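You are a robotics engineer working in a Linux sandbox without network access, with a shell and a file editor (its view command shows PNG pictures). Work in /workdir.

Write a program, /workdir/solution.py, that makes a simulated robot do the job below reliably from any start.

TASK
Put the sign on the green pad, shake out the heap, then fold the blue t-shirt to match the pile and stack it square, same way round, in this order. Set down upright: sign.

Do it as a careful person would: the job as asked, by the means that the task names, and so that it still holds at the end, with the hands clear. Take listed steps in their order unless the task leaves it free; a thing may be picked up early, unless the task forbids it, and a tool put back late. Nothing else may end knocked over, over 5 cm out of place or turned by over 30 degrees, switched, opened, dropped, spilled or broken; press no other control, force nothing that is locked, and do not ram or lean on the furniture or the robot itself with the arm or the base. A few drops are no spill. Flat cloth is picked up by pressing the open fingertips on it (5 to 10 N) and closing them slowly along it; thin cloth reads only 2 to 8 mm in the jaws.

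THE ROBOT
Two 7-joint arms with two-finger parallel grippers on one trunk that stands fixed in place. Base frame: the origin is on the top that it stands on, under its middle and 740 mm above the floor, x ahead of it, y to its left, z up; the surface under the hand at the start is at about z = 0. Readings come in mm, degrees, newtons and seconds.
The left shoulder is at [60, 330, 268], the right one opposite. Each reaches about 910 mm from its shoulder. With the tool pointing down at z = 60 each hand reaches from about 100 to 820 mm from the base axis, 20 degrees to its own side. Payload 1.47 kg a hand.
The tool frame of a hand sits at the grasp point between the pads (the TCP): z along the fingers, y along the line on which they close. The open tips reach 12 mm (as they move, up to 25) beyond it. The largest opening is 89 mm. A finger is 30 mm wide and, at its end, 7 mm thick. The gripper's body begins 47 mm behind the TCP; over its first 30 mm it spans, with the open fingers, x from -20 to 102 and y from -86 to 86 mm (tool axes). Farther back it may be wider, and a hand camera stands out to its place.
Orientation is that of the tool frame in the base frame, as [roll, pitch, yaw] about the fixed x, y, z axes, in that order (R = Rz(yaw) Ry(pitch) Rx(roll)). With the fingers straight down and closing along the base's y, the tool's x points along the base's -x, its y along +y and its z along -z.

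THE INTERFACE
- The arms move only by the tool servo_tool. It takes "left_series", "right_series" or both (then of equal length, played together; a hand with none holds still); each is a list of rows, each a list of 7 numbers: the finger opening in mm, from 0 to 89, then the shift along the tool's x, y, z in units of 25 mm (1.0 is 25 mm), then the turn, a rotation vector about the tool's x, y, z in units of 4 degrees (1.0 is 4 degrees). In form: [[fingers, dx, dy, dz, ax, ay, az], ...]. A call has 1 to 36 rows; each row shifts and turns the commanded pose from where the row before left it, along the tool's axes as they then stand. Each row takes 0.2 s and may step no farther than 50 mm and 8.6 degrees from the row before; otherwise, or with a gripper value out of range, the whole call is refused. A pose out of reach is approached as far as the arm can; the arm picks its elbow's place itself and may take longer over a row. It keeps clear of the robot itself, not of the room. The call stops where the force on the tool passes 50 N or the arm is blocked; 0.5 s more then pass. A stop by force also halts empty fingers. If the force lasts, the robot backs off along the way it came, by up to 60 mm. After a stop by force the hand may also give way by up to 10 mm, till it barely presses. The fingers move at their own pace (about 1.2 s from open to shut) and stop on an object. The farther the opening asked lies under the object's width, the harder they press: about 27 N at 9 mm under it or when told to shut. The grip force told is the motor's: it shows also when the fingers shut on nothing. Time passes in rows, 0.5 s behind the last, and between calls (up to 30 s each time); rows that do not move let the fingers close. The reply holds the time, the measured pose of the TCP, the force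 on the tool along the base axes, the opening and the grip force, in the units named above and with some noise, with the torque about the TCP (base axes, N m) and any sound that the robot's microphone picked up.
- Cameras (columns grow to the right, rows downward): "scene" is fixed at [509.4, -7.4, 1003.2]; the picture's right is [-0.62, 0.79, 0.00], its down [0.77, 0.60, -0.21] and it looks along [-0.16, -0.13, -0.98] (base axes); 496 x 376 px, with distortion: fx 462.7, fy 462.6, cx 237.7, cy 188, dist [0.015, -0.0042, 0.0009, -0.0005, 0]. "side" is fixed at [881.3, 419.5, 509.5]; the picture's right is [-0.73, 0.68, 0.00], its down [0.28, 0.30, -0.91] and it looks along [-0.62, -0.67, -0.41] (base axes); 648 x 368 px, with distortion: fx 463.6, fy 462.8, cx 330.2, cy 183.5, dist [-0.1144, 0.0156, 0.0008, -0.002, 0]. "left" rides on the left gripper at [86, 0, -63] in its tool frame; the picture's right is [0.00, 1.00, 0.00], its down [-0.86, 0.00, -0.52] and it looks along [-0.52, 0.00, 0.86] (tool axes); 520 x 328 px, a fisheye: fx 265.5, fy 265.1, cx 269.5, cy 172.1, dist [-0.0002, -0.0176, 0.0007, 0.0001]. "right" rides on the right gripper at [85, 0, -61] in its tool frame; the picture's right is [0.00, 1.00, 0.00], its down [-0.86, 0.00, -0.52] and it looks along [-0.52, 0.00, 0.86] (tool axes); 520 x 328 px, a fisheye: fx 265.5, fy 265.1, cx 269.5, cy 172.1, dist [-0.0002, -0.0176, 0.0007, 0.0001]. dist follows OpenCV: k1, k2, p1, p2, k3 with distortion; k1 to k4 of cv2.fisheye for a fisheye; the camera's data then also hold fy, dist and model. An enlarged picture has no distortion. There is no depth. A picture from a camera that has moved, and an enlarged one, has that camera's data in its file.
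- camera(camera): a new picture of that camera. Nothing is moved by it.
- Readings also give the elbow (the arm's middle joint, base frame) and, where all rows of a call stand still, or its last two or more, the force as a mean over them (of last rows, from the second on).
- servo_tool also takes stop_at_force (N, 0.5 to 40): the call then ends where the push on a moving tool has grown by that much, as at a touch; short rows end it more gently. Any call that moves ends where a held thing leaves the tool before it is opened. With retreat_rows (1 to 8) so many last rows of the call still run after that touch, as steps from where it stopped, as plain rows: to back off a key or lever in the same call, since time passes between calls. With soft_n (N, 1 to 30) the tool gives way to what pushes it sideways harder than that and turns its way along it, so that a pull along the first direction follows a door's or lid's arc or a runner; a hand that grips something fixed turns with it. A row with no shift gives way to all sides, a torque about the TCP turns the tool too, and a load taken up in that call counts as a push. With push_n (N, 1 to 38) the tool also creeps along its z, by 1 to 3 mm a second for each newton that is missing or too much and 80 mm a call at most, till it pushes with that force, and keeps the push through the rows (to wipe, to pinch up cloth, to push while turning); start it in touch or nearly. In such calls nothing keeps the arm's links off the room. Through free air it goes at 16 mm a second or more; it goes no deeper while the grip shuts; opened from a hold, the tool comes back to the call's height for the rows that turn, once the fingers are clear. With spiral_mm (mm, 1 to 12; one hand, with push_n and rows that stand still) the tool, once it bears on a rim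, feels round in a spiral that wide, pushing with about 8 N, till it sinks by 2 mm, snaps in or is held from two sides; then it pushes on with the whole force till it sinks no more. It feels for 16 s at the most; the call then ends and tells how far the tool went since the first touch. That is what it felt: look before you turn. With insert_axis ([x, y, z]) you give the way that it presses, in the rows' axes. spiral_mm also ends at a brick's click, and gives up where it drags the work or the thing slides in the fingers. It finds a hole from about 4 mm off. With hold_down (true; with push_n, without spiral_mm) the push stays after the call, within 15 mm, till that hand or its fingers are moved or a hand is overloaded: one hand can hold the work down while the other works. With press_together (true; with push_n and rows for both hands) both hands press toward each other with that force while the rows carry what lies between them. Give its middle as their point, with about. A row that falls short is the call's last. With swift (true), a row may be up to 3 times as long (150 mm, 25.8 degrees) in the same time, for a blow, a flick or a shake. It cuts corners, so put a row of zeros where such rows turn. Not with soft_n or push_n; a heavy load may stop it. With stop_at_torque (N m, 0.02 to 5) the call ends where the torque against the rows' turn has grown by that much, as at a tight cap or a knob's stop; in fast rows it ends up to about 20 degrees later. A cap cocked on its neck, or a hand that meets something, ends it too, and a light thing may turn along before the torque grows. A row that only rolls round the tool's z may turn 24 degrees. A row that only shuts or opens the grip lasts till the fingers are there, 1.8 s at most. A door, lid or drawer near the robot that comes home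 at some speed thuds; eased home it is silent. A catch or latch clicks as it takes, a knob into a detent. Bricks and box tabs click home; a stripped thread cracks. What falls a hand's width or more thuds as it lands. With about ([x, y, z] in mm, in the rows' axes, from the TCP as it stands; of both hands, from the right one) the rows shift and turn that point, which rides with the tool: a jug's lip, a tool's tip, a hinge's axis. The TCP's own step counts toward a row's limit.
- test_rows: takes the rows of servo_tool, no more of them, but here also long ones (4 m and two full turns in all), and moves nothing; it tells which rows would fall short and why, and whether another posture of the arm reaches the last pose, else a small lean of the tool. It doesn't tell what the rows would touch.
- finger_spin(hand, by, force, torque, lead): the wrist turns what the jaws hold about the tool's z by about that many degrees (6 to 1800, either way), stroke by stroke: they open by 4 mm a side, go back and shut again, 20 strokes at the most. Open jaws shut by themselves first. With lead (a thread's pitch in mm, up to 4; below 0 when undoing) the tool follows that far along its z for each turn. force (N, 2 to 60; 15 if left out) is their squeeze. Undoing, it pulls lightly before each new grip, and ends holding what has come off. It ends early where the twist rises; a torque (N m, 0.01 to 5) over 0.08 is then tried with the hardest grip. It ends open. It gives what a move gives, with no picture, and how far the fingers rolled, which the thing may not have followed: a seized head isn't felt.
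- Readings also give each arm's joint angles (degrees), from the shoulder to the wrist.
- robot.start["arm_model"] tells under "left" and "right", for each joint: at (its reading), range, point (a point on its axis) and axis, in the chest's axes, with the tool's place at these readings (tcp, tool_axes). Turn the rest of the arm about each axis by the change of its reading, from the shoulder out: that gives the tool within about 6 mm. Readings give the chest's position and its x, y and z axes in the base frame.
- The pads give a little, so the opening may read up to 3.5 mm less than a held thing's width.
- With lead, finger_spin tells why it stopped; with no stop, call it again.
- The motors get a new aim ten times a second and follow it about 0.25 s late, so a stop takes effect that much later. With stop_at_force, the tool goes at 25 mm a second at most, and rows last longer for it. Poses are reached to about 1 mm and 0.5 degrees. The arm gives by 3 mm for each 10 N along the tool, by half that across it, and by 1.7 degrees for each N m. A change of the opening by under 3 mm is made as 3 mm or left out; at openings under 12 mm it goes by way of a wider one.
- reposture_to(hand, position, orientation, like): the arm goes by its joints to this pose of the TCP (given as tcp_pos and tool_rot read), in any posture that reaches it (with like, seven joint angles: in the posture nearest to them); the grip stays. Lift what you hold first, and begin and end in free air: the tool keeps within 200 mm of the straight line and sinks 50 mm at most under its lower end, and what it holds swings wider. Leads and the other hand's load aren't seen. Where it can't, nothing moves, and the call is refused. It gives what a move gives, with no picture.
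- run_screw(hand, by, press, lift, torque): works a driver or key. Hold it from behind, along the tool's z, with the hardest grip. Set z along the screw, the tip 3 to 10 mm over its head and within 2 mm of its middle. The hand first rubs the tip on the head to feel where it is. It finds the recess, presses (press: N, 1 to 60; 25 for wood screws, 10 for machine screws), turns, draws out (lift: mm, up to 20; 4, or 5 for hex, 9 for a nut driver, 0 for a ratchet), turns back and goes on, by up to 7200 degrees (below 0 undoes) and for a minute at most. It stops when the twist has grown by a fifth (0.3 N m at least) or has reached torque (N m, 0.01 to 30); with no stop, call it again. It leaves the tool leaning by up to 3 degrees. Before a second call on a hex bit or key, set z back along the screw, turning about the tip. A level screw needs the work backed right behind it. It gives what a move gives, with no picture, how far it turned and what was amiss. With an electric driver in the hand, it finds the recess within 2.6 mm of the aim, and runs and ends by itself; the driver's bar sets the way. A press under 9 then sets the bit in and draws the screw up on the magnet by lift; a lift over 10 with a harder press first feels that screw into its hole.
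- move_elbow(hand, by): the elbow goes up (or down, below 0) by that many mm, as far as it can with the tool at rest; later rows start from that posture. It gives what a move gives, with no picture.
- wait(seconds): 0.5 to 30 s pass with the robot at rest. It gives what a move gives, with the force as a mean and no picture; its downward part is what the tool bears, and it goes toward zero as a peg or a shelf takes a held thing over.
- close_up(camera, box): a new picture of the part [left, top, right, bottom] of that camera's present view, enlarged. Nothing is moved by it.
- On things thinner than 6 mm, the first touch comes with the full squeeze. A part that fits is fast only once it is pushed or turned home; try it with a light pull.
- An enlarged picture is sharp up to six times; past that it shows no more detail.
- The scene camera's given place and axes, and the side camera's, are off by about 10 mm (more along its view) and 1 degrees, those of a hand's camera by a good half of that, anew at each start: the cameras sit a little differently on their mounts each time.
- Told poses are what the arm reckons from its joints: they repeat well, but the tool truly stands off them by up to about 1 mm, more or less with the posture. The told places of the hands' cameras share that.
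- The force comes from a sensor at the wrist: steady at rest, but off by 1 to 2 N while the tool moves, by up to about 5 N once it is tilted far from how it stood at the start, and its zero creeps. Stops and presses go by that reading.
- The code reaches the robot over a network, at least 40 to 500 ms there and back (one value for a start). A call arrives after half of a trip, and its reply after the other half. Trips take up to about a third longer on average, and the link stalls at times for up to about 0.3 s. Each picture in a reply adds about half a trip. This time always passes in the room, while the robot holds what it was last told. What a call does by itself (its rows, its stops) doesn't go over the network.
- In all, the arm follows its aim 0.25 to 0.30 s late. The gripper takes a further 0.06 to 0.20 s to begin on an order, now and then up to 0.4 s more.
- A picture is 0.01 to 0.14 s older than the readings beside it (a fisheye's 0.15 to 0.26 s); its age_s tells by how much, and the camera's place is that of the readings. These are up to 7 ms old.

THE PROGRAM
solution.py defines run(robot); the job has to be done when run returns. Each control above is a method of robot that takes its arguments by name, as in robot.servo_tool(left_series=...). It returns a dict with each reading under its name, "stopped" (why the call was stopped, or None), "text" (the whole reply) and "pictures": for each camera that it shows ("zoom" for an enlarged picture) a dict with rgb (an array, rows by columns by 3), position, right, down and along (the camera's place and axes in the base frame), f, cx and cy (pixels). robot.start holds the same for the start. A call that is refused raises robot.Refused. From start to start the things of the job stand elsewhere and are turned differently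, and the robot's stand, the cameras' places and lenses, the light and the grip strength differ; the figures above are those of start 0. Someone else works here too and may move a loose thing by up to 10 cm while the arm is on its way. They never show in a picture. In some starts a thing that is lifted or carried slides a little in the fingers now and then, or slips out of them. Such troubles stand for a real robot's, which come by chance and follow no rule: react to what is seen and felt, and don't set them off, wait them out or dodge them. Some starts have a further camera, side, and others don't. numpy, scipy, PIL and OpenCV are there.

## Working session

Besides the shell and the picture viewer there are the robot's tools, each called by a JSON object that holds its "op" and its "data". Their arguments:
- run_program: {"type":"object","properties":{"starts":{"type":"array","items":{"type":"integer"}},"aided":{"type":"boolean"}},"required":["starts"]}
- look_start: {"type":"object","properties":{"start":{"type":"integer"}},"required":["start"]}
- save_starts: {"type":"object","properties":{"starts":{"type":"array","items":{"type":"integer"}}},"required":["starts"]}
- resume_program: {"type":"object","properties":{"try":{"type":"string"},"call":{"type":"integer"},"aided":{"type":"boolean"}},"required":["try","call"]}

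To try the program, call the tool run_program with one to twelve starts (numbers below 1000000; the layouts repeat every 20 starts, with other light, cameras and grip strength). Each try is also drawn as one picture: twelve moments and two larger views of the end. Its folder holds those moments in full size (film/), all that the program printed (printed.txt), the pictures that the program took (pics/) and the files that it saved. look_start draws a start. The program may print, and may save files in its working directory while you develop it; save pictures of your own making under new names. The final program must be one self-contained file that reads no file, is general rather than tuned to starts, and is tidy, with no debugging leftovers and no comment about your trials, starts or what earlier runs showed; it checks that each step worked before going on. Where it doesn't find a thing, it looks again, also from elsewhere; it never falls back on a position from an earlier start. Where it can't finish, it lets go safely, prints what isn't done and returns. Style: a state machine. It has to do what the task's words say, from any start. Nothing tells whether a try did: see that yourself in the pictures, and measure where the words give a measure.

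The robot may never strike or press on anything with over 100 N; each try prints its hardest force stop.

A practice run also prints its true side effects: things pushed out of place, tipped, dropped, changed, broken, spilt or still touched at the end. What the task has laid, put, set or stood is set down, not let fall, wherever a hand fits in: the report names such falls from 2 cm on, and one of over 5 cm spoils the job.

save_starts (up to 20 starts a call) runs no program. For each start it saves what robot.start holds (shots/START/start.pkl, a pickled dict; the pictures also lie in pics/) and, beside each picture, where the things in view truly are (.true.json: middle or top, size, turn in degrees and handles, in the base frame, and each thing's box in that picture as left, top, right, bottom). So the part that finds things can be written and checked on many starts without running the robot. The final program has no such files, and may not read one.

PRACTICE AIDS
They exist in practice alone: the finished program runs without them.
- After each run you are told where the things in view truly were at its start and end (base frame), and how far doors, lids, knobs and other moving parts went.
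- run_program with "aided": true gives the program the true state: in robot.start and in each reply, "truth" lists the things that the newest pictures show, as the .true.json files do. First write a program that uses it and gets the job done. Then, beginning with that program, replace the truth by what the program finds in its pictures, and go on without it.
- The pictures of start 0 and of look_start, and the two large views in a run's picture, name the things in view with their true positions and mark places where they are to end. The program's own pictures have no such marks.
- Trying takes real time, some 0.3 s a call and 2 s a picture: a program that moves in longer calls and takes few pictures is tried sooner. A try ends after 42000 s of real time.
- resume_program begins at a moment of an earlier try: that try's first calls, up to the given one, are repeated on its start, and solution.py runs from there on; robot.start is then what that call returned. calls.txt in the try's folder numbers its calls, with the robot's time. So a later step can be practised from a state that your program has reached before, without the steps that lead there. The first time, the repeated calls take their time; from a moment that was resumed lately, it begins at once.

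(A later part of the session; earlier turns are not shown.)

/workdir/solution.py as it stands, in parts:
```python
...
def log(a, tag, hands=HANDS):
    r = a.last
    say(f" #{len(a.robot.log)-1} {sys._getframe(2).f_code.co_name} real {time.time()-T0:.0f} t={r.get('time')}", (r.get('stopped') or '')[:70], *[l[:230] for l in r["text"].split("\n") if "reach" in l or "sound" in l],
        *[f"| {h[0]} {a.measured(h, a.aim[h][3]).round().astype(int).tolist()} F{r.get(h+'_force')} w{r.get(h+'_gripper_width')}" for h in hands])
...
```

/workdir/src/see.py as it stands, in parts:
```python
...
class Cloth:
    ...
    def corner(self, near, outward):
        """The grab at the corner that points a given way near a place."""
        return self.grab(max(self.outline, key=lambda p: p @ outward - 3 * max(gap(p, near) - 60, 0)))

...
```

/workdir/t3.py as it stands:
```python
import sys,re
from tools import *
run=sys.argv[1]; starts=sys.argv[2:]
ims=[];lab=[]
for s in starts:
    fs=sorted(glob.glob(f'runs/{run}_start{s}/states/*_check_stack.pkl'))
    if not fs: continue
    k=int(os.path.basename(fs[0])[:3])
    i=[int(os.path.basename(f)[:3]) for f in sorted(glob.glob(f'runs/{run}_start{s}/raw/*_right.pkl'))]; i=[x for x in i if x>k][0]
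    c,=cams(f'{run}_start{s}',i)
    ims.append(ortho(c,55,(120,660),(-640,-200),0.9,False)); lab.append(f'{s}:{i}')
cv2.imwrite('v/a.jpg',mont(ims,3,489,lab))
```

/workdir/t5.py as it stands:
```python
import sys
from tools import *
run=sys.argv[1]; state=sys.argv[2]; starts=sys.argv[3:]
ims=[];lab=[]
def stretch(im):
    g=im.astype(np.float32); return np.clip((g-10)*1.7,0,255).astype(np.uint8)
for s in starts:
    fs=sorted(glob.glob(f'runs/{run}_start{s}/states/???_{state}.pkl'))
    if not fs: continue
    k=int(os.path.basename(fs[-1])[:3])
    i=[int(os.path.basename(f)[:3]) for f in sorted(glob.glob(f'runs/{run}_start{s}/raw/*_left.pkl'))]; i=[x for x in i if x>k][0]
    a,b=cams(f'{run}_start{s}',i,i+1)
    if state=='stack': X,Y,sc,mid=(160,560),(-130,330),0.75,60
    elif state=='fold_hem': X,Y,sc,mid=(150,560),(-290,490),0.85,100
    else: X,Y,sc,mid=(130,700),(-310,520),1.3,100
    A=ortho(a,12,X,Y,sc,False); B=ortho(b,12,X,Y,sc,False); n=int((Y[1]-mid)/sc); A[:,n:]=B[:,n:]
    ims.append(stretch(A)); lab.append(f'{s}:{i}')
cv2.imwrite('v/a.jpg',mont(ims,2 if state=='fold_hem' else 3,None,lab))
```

View /workdir/v/a.jpg

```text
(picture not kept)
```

```bash
cd /workdir; python3 t5.py 019 fold_hem 7 16; cp v/a.jpg v/b1.jpg; python3 t5.py 016 fold_hem 11 8; cp v/a.jpg v/b2.jpg;  python3 t5.py 019 stack 7 16; cp v/a.jpg v/b3.jpg; python3 - <<'E'
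import cv2,numpy as np
a,b,c=[cv2.imread(f'/workdir/v/b{i}.jpg') for i in (1,2,3)]
w=a.shape[1]; c=c[:,:w]; c=np.pad(c,((0,0),(0,w-c.shape[1]),(0,0)))
cv2.imwrite('/workdir/v/b.jpg',np.vstack([a,b,c]))
E
python3 t3.py 016 8 12 7 16 11; for s in 7 16; do sed -n '/== fold_side/,/== stack/p' runs/019_start$s/log.txt | grep -v "look_from" | sed 's/\.0\b//g; s/real [0-9]* //; s/array//g' | cut -c1-190; done
```

```text
== fold_side 1
   #69 truth [[568, -253, 2], [283, -216, 15], [396, 315, 11], [686, 285, -30]] neck [352, 423, 2] top 20 open 0.78
   #70 truth [[568, -253, 2], [283, -216, 15], [396, 315, 11], [686, 285, -30]] neck [352, 423, 2] top 20 open 0.78
   #70 cloth area 266164 ink 0 lie [356. 436.] turn -1.8 score 1140 stray 84 up False neck 1.00 hem 0.88 seam 0.22 cov 1.000
near [-158, -151, -145, -144, -144, -145, -143, -142, -142, -141, -142, -142, -145]
grabs {'left': (([632., 311.]), ([ 280., -116.])), 'right': (([ 546., -231.]), ([ 211., -661.]))} [150. 139.] [134. 145.]
 #71 pinch t=151.2  | l [631, 311, 2, -91, 0, 0] F[0.6, 0, 2.8] w39.6 | r [545, -232, 2, 89, 0, 0] F[-0.7, 0.3, 3.3] w39.6
 #72 pinch t=158.4  | l [631, 311, 2, -91, 0, 0] F[-0.4, -0.7, 6] w3.2 | r [545, -232, 2, 89, 0, 0] F[-1.3, 0.9, 5.5] w4.1
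 #73 carry t=161.3  | l [411, 313, 19, -91, 0, 0] F[0.2, 0.1, 0.5] w3.2 | r [442, -231, 13, 89, 0, 0] F[-0.6, 0.3, 1.7] w4.1
 #74 let_go t=164.4  | l [357, 313, 104, -91, 0, 0] F[0.1, 0.1, 0] w36 | r [386, -230, 97, 89, 0, 0] F[-0.2, 0.2, 0.1] w36
== fold_hem 1
   #76 truth [[417, -244, 13], [298, -215, 15], [409, 312, 5], [457, 320, 21]] neck [366, 422, 3] top 30 open 0.55
   #77 truth [[417, -244, 13], [298, -215, 15], [409, 312, 5], [457, 320, 21]] neck [366, 422, 3] top 30 open 0.55
   #77 cloth area 184880 ink 0
packet [353. 100.] [674. 285.] 87.4 15
hem [[-344, -99], [-339, 114]]
 #78 pinch t=170.2  | l [437, -238, 4, -12, 0, 0] F[0.1, -0.3, 1.1] w40 | r [224, -223, 6, -3, 0, 0] F[-0.4, 0.3, 0.3] w40
 #79 pinch t=173.2  | l [439, -238, 4, -12, 0, 0] F[0.8, 1.5, 6.1] w4.3 | r [226, -222, 4, -3, 0, 0] F[-0.1, 0.8, 5.9] w3.6
 #80 carry t=176.3  | l [439, -244, 336, -13, 10, -15] F[0.5, 0.4, -1.5] w4.1 | r [223, -235, 338, -3, 0, 0] F[-0.3, 0.4, -0.4] w3.6
   #81 truth [[422, -239, 342], [286, -254, 337], [390, 103, 6], [438, 110, 21]] neck [351, 215, 4] top 361 open 0.4
   #81 cloth area 116488 ink 0
collar [359. 227.]
 #82 carry t=180.8  | l [462, 117, 22, -13, 0, 0] F[0, -0.5, 0.9] w4.1 | r [244, 126, 23, -3, 0, 0] F[-0.2, -0.2, 0.4] w3.6
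 #83 let_go t=184.4  | l [465, 176, 96, -13, 0, 0] F[0.1, -0.1, -0.1] w36 | r [247, 185, 97, -3, 0, 0] F[-0.2, 0.1, 0.1] w35.6
== stack 1
== fold_side 1
   #69 truth [[588, -237, 8], [269, -231, 19], [396, 305, 10], [682, 304, -17]] neck [332, 427, 2] top 22 open 0.78
   #70 truth [[588, -237, 8], [269, -231, 19], [396, 305, 10], [682, 304, -17]] neck [332, 427, 2] top 22 open 0.78
   #70 cloth area 268884 ink 0 lie [335. 437.] turn 1.5 score 1172 stray 96 up False neck 1.00 hem 0.92 seam 0.00 cov 1.000
near [-146, -143, -140, -142, -143, -144, -145, -146, -149, -150, -154, -157, -158]
grabs {'left': (([632., 318.]), ([ 294., -127.])), 'right': (([ 564., -214.]), ([ 212., -657.]))} [139. 156.] [145. 128.]
 #71 pinch t=154.4  | l [632, 318, 3, -90, 0, 0] F[0.2, -0.1, 2.9] w39.6 | r [564, -214, 2, 89, 0, 0] F[0.1, 0.1, 3.3] w40.5
 #72 pinch t=157.8  | l [632, 318, 3, -90, 0, 0] F[-1.2, -0.6, 5.8] w3.5 | r [564, -214, 2, 90, 0, 0] F[-0.6, 0.1, 6.2] w4.4
 #73 carry t=160.9  | l [403, 320, 19, -90, 0, 0] F[-0.2, -0.6, 0.1] w3.5 | r [426, -214, 14, 90, 0, 0] F[0, 0.4, 1.1] w4
 #74 let_go t=164.2  | l [349, 320, 103, -90, 0, 0] F[-0.1, -0.4, -0.2] w35.6 | r [372, -213, 96, 90, 0, 0] F[0.1, -0.1, -0.2] w36.3
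== fold_hem 1
   #76 truth [[395, -232, 23], [283, -228, 18], [409, 300, 7], [410, 326, 21]] neck [348, 424, 2] top 35 open 0.54
   #77 truth [[395, -232, 23], [283, -228, 18], [409, 300, 7], [410, 326, 21]] neck [348, 424, 2] top 35 open 0.54
   #77 cloth area 182084 ink 0
packet [347. 104.] [676. 279.] 88.5 12
hem [[-342, -98], [-343, 113]]
 #78 pinch t=170.7  | l [433, -228, 5, -12, 0, 0] F[-0.4, -0.6, 1.2] w39.6 | r [225, -225, 6, -2, 0, 0] F[0, -0.1, 0.5] w40.5
 #79 pinch t=174.2  | l [434, -228, 5, -12, 0, 0] F[-0.6, 0.8, 6] w3.5 | r [227, -224, 4, -2, 0, 0] F[-0.1, -0.1, 6.4] w4.8
 #80 carry t=177.4  | l [435, -238, 336, -11, 10, -15] F[-0.3, -0.5, -0.5] w3.5 | r [226, -232, 338, -1, 0, 0] F[0.2, 0, -0.5] w4.4
   #81 truth [[363, -220, 347], [272, -240, 354], [414, 91, 7], [417, 117, 21]] neck [356, 217, 3] top 361 open 0.4
   #81 cloth area 124788 ink 332
collar [351. 232.]
 #82 carry t=182.1  | l [452, 125, 21, -12, 0, 0] F[-0.4, -1, 0.4] w3.5 | r [241, 129, 22, -2, 0, 0] F[0.4, -0.4, 0.2] w4.4
 #83 let_go t=185.5  | l [454, 184, 95, -12, 0, 0] F[0, -0.4, -0.1] w35.6 | r [242, 190, 96, -1, 0, 0] F[0.2, 0, -0.1] w35.6
== stack 1
```

View /workdir/v/b.jpg

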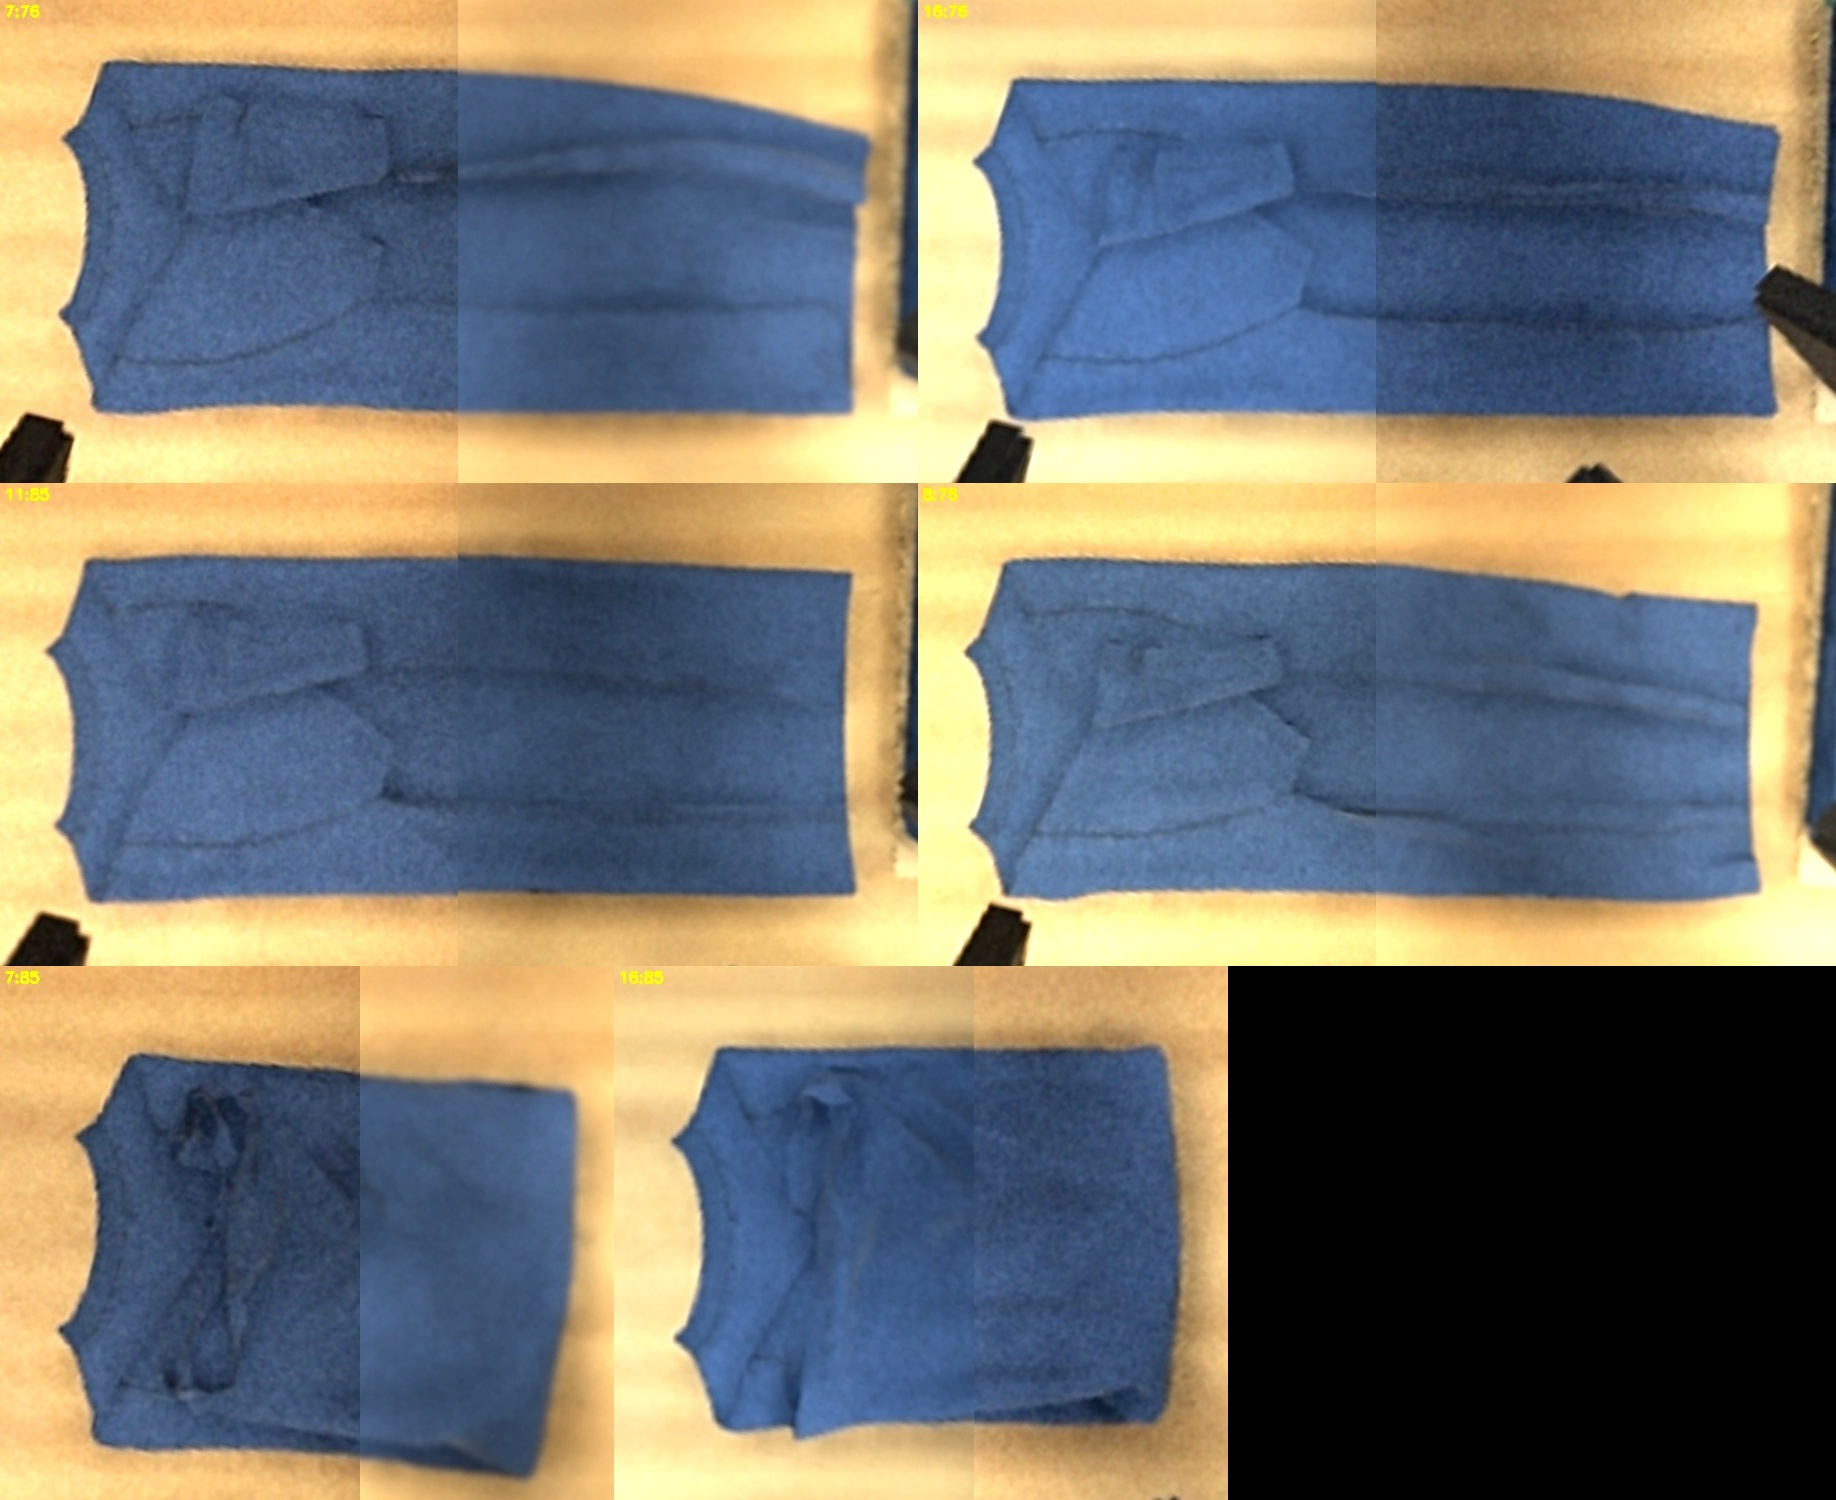

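View /workdir/v/a.jpg

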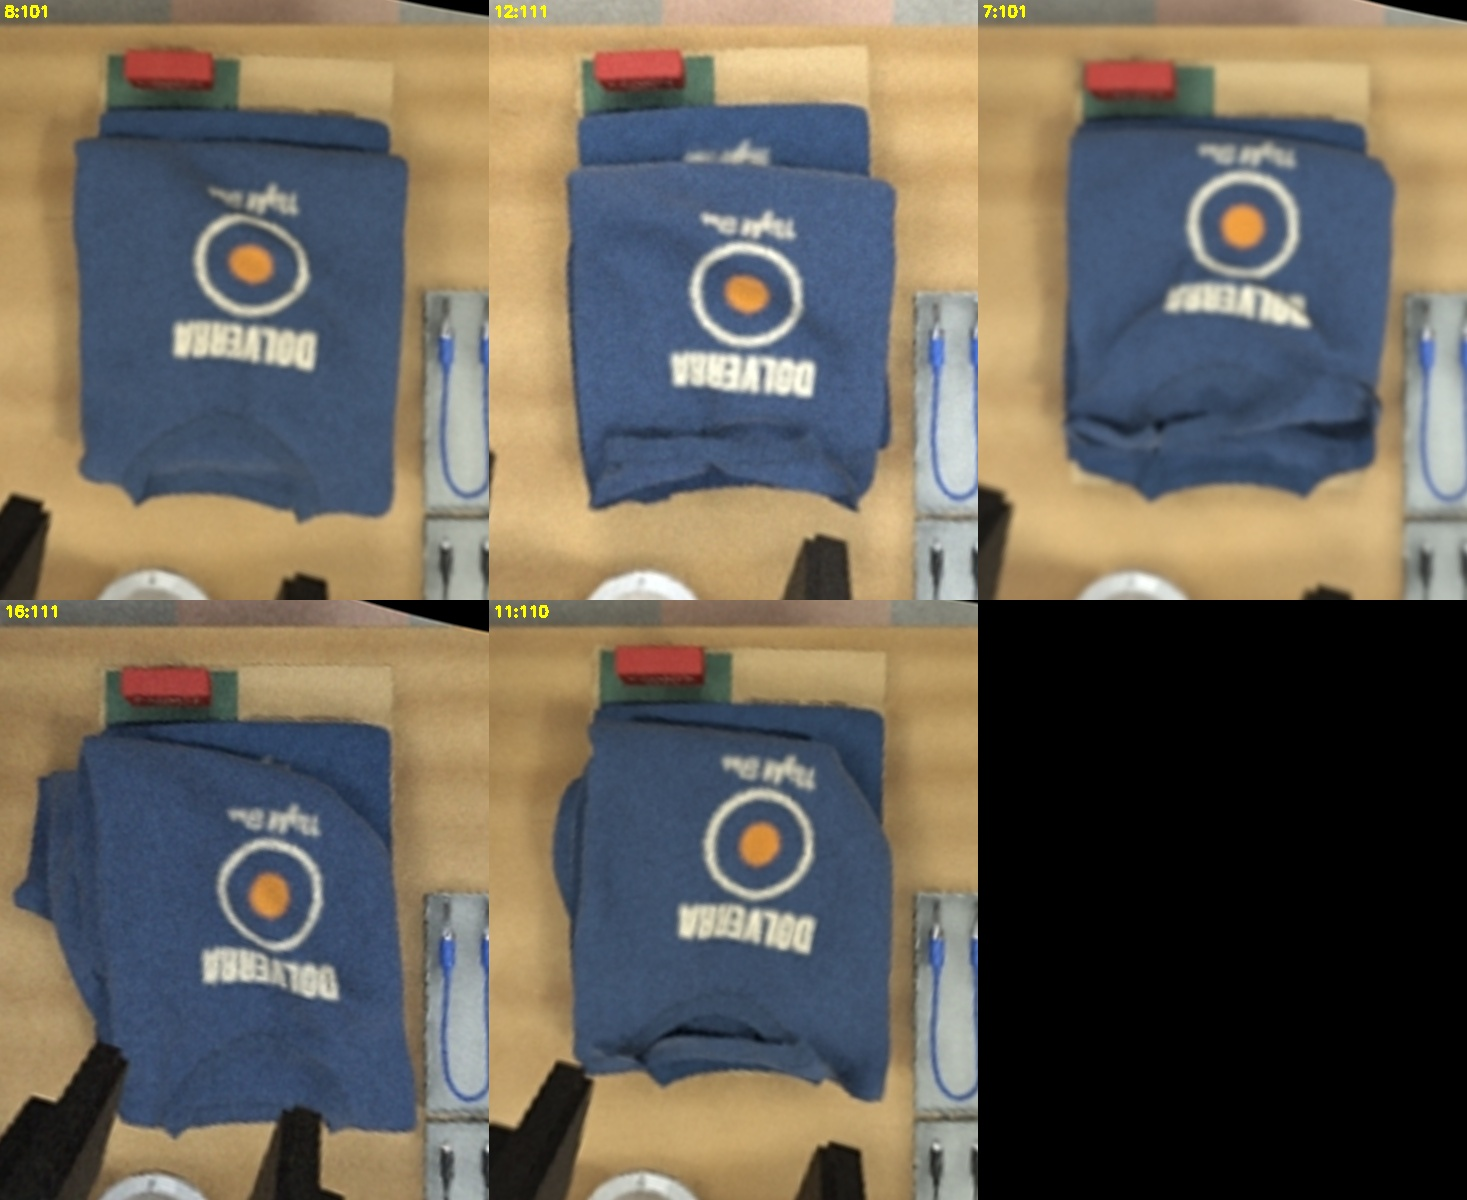

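```bash
cd /workdir
python3 - <<'E'
import pickle,re
for run in ('019_start7','019_start16','016_start12','019_start11'):
    L=pickle.load(open(f'/workdir/runs/{run}/rec.pkl','rb'))
    names={}; st=''
    for l in open(f'/workdir/runs/{run}/log.txt'):
        if l.startswith('=='): st=l.split()[1]
        m=re.match(r' #(\d+) (\S+)',l)
        if m: names[int(m.group(1))]=st+'/'+m.group(2)
    print(run)
    prev=None
    for i,(n,kw,r,t) in enumerate(L):
        if n!='servo_tool': continue
        l,rr=r['left_joint angles'],r['right_joint angles']
        cur=(l[2],rr[2])
        if prev is None or abs(cur[0]-prev[0])>22 or abs(cur[1]-prev[1])>22:
            print(' ',i,names.get(i),[round(x) for x in l],[round(x) for x in rr]); prev=cur
E
```

```text
019_start7
  1 survey/look_from [-5, -38, 11, 96, 16, 98, 10] [24, -42, -11, 97, -17, 100, 7]
  4 survey/look_from [-9, -50, 41, 127, 36, 67, 42] [80, -22, -89, 69, 10, 122, -52]
  7 survey/look_from [-9, -37, 36, 105, 16, 69, 8] [3, -68, -55, 150, -26, 49, -51]
  10 survey/look_from [42, -40, -6, 144, 74, 31, -63] [12, -30, -26, 145, -14, 55, -4]
  13 survey/look_from [47, -5, 1, 128, 114, 9, -122] [-1, -19, -1, 124, -28, 84, 58]
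  24 fetch_sign/hover [11, -36, 4, 104, 5, 88, -4] [40, 22, -28, 99, 11, 62, -107]
  36 study/look_from [8, -37, 2, 103, 2, 92, -2] [41, -25, 0, 97, 0, 84, 1]
  40 take_tip/pinch [7, 30, 50, 127, -38, 39, 144] [18, -41, -20, 113, -13, 107, 20]
  42 draw_out/carry [48, -7, -10, 60, -5, 11, -90] [22, -37, -20, 110, -12, 104, 13]
  43 draw_out/carry [26, -23, -36, 110, -13, 88, -87] [22, -37, -20, 110, -12, 104, 13]
  46 take_end/pinch [26, -23, -36, 110, -13, 88, -87] [35, 13, 4, 139, -2, 28, 42]
  52 take_shoulder/look_from [33, -40, 2, 112, 2, 88, -2] [18, 32, -9, 104, 7, 44, 6]
  56 lay_flat/carry [40, -12, -29, 63, -12, 97, -86] [22, -15, -3, 64, -2, 85, 61]
  58 lay_flat/carry [8, -47, -47, 181, -46, 50, -82] [69, -49, -50, 181, -51, 48, 113]
  60 study/look_from [3, -37, 4, 104, 4, 91, -4] [118, -41, -36, 93, -40, 99, 31]
  63 turn_over/pinch [9, 26, -17, 119, 12, 36, -110] [126, -76, -96, 120, -80, 78, -23]
  66 turn_over/carry [14, -55, -59, 181, -55, 60, -77] [84, -77, -78, 178, -77, 77, -7]
  67 turn_over/let_go [16, -87, -39, 178, -39, 88, -76] [88, -86, -52, 172, -51, 91, -8]
  68 fold_side/look_from [16, -34, -2, 100, -2, 94, 2] [104, -38, -31, 97, -31, 93, 25]
  71 fold_side/pinch [16, 36, -16, 103, 14, 43, -98] [125, -66, -103, 117, -72, 69, -34]
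  74 fold_side/let_go [20, -27, -17, 159, -11, 48, -79] [96, -60, -73, 147, -60, 74, -26]
  75 fold_hem/look_from [4, -28, 6, 94, 4, 100, -3] [96, -39, -23, 101, -26, 92, 22]
  78 fold_hem/pinch [39, 61, 30, 63, -29, 63, 57] [62, -37, -49, 180, -49, 37, 65]
  80 fold_hem/carry [33, 33, 38, 61, -23, 73, 54] [72, -61, -18, 135, -16, 104, 62]
  84 stack/look_from [-13, -30, 14, 95, 11, 100, -11] [88, -37, -21, 101, -21, 91, 18]
  94 stack/carry [91, -65, -63, 147, 8, 31, -29] [34, -31, -44, 139, 50, 78, 110]
  97 stack/carry [161, -33, -90, 116, -8, 8, -60] [58, -45, -89, 92, 14, 116, 44]
  105 check_stack/look_from [97, -47, -37, 110, -28, 108, 41] [38, -43, -23, 103, -26, 100, 26]
  109 check_stack/look_from [97, -47, -37, 110, -28, 108, 41] [51, 39, 10, 94, -40, 116, 69]
  111 check_stack/look_from [97, -47, -37, 110, -28, 108, 41] [29, -34, -31, 131, -25, 57, 19]
019_start16
  1 survey/look_from [-18, -40, 16, 95, 22, 100, 4] [15, -41, -8, 97, -13, 99, 3]
  4 survey/look_from [-22, -58, 45, 125, 46, 75, 34] [22, 15, -74, 65, 40, 136, -82]
  7 survey/look_from [-24, -44, 42, 103, 28, 74, 0] [-4, -58, -52, 149, -10, 46, -64]
  10 survey/look_from [16, -40, 11, 142, 85, 45, -66] [-2, -28, -14, 145, -5, 53, -12]
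  13 survey/look_from [14, -5, 34, 127, 114, 10, -120] [-17, -20, 11, 125, -24, 80, 54]
  19 survey/look_from [-18, -39, 17, 103, 20, 92, -18] [9, -47, -12, 125, -15, 78, 14]
  36 study/look_from [-20, -39, 14, 103, 16, 94, -15] [21, -26, 12, 97, 8, 85, -7]
  39 take_tip/take_tip [-20, -39, 14, 103, 16, 94, -15] [0, -38, -11, 112, -7, 105, 9]
  40 take_tip/pinch [-52, -60, 103, 124, 70, 64, 63] [0, -38, -11, 112, -7, 105, 9]
  42 draw_out/carry [10, -9, 23, 61, 13, 11, -101] [3, -34, -10, 110, -6, 103, 3]
  43 draw_out/carry [-14, -18, -4, 111, -1, 87, -99] [3, -34, -10, 110, -6, 103, 3]
  44 take_end/look_from [-14, -18, -4, 111, -1, 87, -99] [24, -22, 15, 108, 8, 70, -6]
  54 take_shoulder/pinch [-7, -9, 39, 165, 15, 23, -31] [0, 32, 10, 105, -8, 44, 33]
  56 lay_flat/carry [0, -11, -2, 64, 0, 96, -92] [-4, -16, 13, 64, 8, 85, 72]
  58 lay_flat/carry [12, -50, -51, 181, -50, 53, -79] [72, -53, -57, 181, -58, 52, 134]
  60 study/look_from [6, -37, 3, 103, 2, 92, -3] [127, -46, -37, 93, -46, 103, 35]
  63 turn_over/pinch [12, 25, -20, 122, 15, 35, -107] [128, -87, -91, 114, -87, 88, -30]
  66 turn_over/carry [13, -55, -59, 181, -56, 60, -78] [88, -86, -81, 177, -79, 88, -5]
  67 turn_over/let_go [14, -87, -40, 178, -40, 89, -77] [93, -93, -53, 171, -54, 98, -3]
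  68 fold_side/look_from [16, -34, -1, 101, -2, 94, 2] [113, -40, -34, 96, -36, 97, 29]
  71 fold_side/pinch [14, 36, -14, 103, 12, 42, -97] [129, -73, -100, 111, -77, 76, -32]
  74 fold_side/let_go [15, -28, -14, 161, -9, 48, -81] [101, -68, -73, 147, -64, 81, -20]
  75 fold_hem/look_from [1, -29, 7, 94, 5, 100, -5] [104, -41, -26, 100, -30, 95, 26]
  78 fold_hem/pinch [37, 58, 31, 69, -30, 61, 59] [69, -43, -60, 179, -60, 44, 70]
  80 fold_hem/carry [31, 32, 40, 64, -23, 73, 56] [80, -62, -21, 134, -19, 106, 66]
  84 stack/look_from [-12, -30, 14, 95, 11, 100, -10] [98, -39, -25, 100, -26, 94, 23]
  89 stack/pinch [6, -20, 46, 171, 33, 27, 111] [74, 51, -32, 82, 30, 56, 124]
  94 stack/carry [87, -54, -57, 146, 30, 32, -44] [45, -38, -49, 141, 45, 69, 114]
  97 stack/carry [171, -32, -98, 110, -7, 8, -110] [59, -73, -69, 100, -3, 110, 17]
  105 check_stack/look_from [94, -46, -36, 110, -26, 108, 38] [45, -44, -26, 102, -31, 103, 31]
  109 check_stack/look_from [94, -46, -36, 110, -26, 108, 38] [55, 38, 3, 96, -38, 113, 68]
  111 check_stack/look_from [94, -46, -36, 110, -26, 108, 38] [38, -38, -37, 130, -32, 60, 24]
016_start12
  1 survey/look_from [1, -38, 9, 96, 12, 96, 14] [14, -41, -8, 98, -12, 99, 2]
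  4 survey/look_from [-2, -46, 36, 129, 29, 64, 44] [28, 10, -71, 68, 37, 131, -76]
  7 survey/look_from [0, -34, 30, 107, 10, 68, 9] [-6, -60, -48, 154, -11, 44, -61]
  10 survey/look_from [52, -43, -16, 145, 65, 26, -59] [-2, -27, -10, 146, -3, 52, -9]
  13 survey/look_from [67, -7, -21, 129, 112, 8, -123] [-16, -19, 15, 123, -24, 82, 57]
  19 survey/look_from [24, -36, -2, 104, -2, 88, 2] [11, -48, -12, 125, -14, 78, 14]
  46 study/look_from [20, -37, -4, 103, -4, 92, 4] [20, -26, 12, 96, 8, 86, -7]
  49 take_tip/take_tip [20, -37, -4, 103, -4, 92, 4] [-2, -38, -10, 113, -6, 104, 8]
  53 draw_out/carry [30, -25, -38, 111, -15, 89, -85] [2, -33, -9, 110, -6, 103, 3]
  54 take_end/look_from [30, -25, -38, 111, -15, 89, -85] [24, -22, 15, 108, 8, 70, -6]
  62 take_shoulder/look_from [38, -40, -1, 112, -1, 88, 1] [1, 32, 8, 105, -7, 44, 28]
  66 lay_flat/carry [45, -14, -32, 64, -15, 97, -84] [-2, -16, 12, 64, 7, 85, 67]
  68 lay_flat/carry [12, -59, -60, 181, -60, 60, -77] [76, -59, -63, 180, -63, 59, 131]
  70 study/look_from [11, -37, 0, 103, 0, 92, 0] [130, -47, -37, 93, -49, 105, 36]
  73 turn_over/pinch [18, 25, -27, 123, 19, 36, -112] [127, -90, -89, 115, -90, 91, -28]
  77 turn_over/let_go [3, -79, -33, 178, -33, 81, -88] [96, -95, -55, 171, -56, 100, -1]
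  78 fold_side/look_from [-1, -34, 6, 100, 6, 95, -6] [116, -42, -34, 96, -39, 98, 31]
  81 fold_side/pinch [3, 35, -4, 103, 3, 42, -93] [133, -77, -98, 106, -79, 79, -33]
  84 fold_side/let_go [3, -30, -4, 162, -3, 48, -89] [103, -73, -71, 151, -65, 84, -15]
  85 fold_hem/look_from [-14, -30, 15, 94, 11, 101, -11] [108, -43, -27, 101, -33, 96, 28]
  88 fold_hem/pinch [29, 60, 42, 72, -41, 63, 63] [77, -42, -65, 178, -62, 44, 76]
  90 fold_hem/carry [25, 36, 53, 62, -32, 78, 58] [85, -62, -22, 134, -20, 106, 71]
  94 stack/look_from [-34, -33, 23, 94, 20, 103, -20] [101, -40, -25, 101, -29, 94, 25]
  99 stack/pinch [66, -50, -69, 179, -67, 48, 62] [68, 73, -39, 42, 36, 76, 34]
  102 stack/carry [105, -26, -31, 106, -13, 98, 74] [79, 22, -56, 66, 19, 98, 20]
  104 stack/carry [71, 42, -35, 59, 30, 50, -48] [108, -31, -105, 76, -30, 94, 74]
  106 stack/carry [86, 55, -32, 64, 28, 68, -31] [36, -36, -77, 150, -47, 50, 73]
  108 stack/let_go [98, 44, -33, 70, 24, 72, -22] [6, -60, -52, 156, -45, 76, 63]
  109 check_stack/look_from [89, -44, -35, 111, -24, 106, 35] [40, -45, -22, 104, -28, 100, 28]
  113 brush/brush [98, 48, -38, 62, 29, 78, -23] [0, -56, -45, 157, -38, 74, 60]
  114 check_stack/look_from [95, -46, -36, 110, -27, 108, 38] [33, -43, -20, 104, -24, 98, 24]
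019_start11
  1 survey/look_from [-3, -38, 11, 96, 14, 97, 12] [15, -41, -8, 97, -13, 99, 3]
  4 survey/look_from [-8, -43, 42, 125, 31, 64, 44] [12, 19, -66, 59, 44, 137, -80]
  10 survey/look_from [46, -36, -10, 141, 74, 29, -65] [-3, -23, -12, 142, -3, 52, -13]
  13 survey/look_from [52, -2, -5, 124, 112, 9, -121] [-15, -16, 11, 121, -26, 81, 56]
  19 survey/look_from [16, -36, 2, 104, 2, 88, -2] [11, -44, -13, 123, -15, 76, 13]
  36 study/look_from [12, -37, 0, 103, 0, 92, 1] [23, -26, 11, 97, 7, 85, -6]
  39 take_tip/take_tip [12, -37, 0, 103, 0, 92, 1] [2, -38, -12, 113, -7, 105, 10]
  40 take_tip/pinch [13, 28, 44, 126, -33, 38, 139] [2, -38, -12, 113, -8, 105, 10]
  42 draw_out/carry [56, -9, -16, 62, -12, 11, -85] [5, -34, -11, 110, -7, 103, 4]
  43 draw_out/carry [36, -26, -42, 110, -17, 90, -83] [5, -34, -11, 110, -7, 103, 4]
  44 take_end/look_from [36, -26, -42, 111, -17, 90, -83] [28, -22, 13, 108, 7, 70, -5]
  52 take_shoulder/look_from [42, -40, -3, 112, -3, 88, 2] [7, 31, 3, 105, -2, 44, 9]
  56 lay_flat/carry [49, -14, -33, 63, -16, 98, -82] [5, -15, 8, 64, 6, 85, 56]
  58 lay_flat/carry [19, -57, -57, 181, -55, 59, -70] [76, -58, -61, 180, -62, 58, 117]
  60 study/look_from [17, -37, -2, 103, -3, 92, 3] [126, -45, -37, 92, -46, 103, 34]
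  64 take_tip/pinch [51, 36, 25, 106, -21, 43, -30] [85, -69, -29, 106, -39, 133, 65]
  67 draw_out/carry [-15, -18, -4, 111, -1, 86, 82] [92, -67, -32, 104, -41, 132, 58]
  70 take_end/pinch [-15, -18, -3, 111, -1, 86, 82] [138, -44, -99, 144, -63, 50, 118]
  72 spread/carry [-16, -15, -1, 64, -1, 92, 82] [112, -30, -36, 57, -55, 113, 68]
  74 spread/carry [-16, 37, -7, 95, 6, 47, 74] [132, -75, -98, 99, -76, 80, 79]
  79 study/look_from [5, -37, 3, 103, 3, 92, -4] [133, -49, -36, 92, -51, 107, 38]
  83 take_tip/pinch [39, -65, -76, 180, -76, 65, -1] [92, -72, -28, 106, -41, 137, 70]
  85 draw_out/carry [111, -16, -52, 58, -54, 18, -63] [98, -71, -30, 103, -44, 136, 63]
  89 take_end/pinch [77, -57, -52, 107, -45, 110, -56] [135, -70, -96, 130, -78, 73, 96]
  91 spread/carry [78, -31, -36, 60, -55, 109, -74] [120, -34, -32, 58, -65, 118, 55]
```

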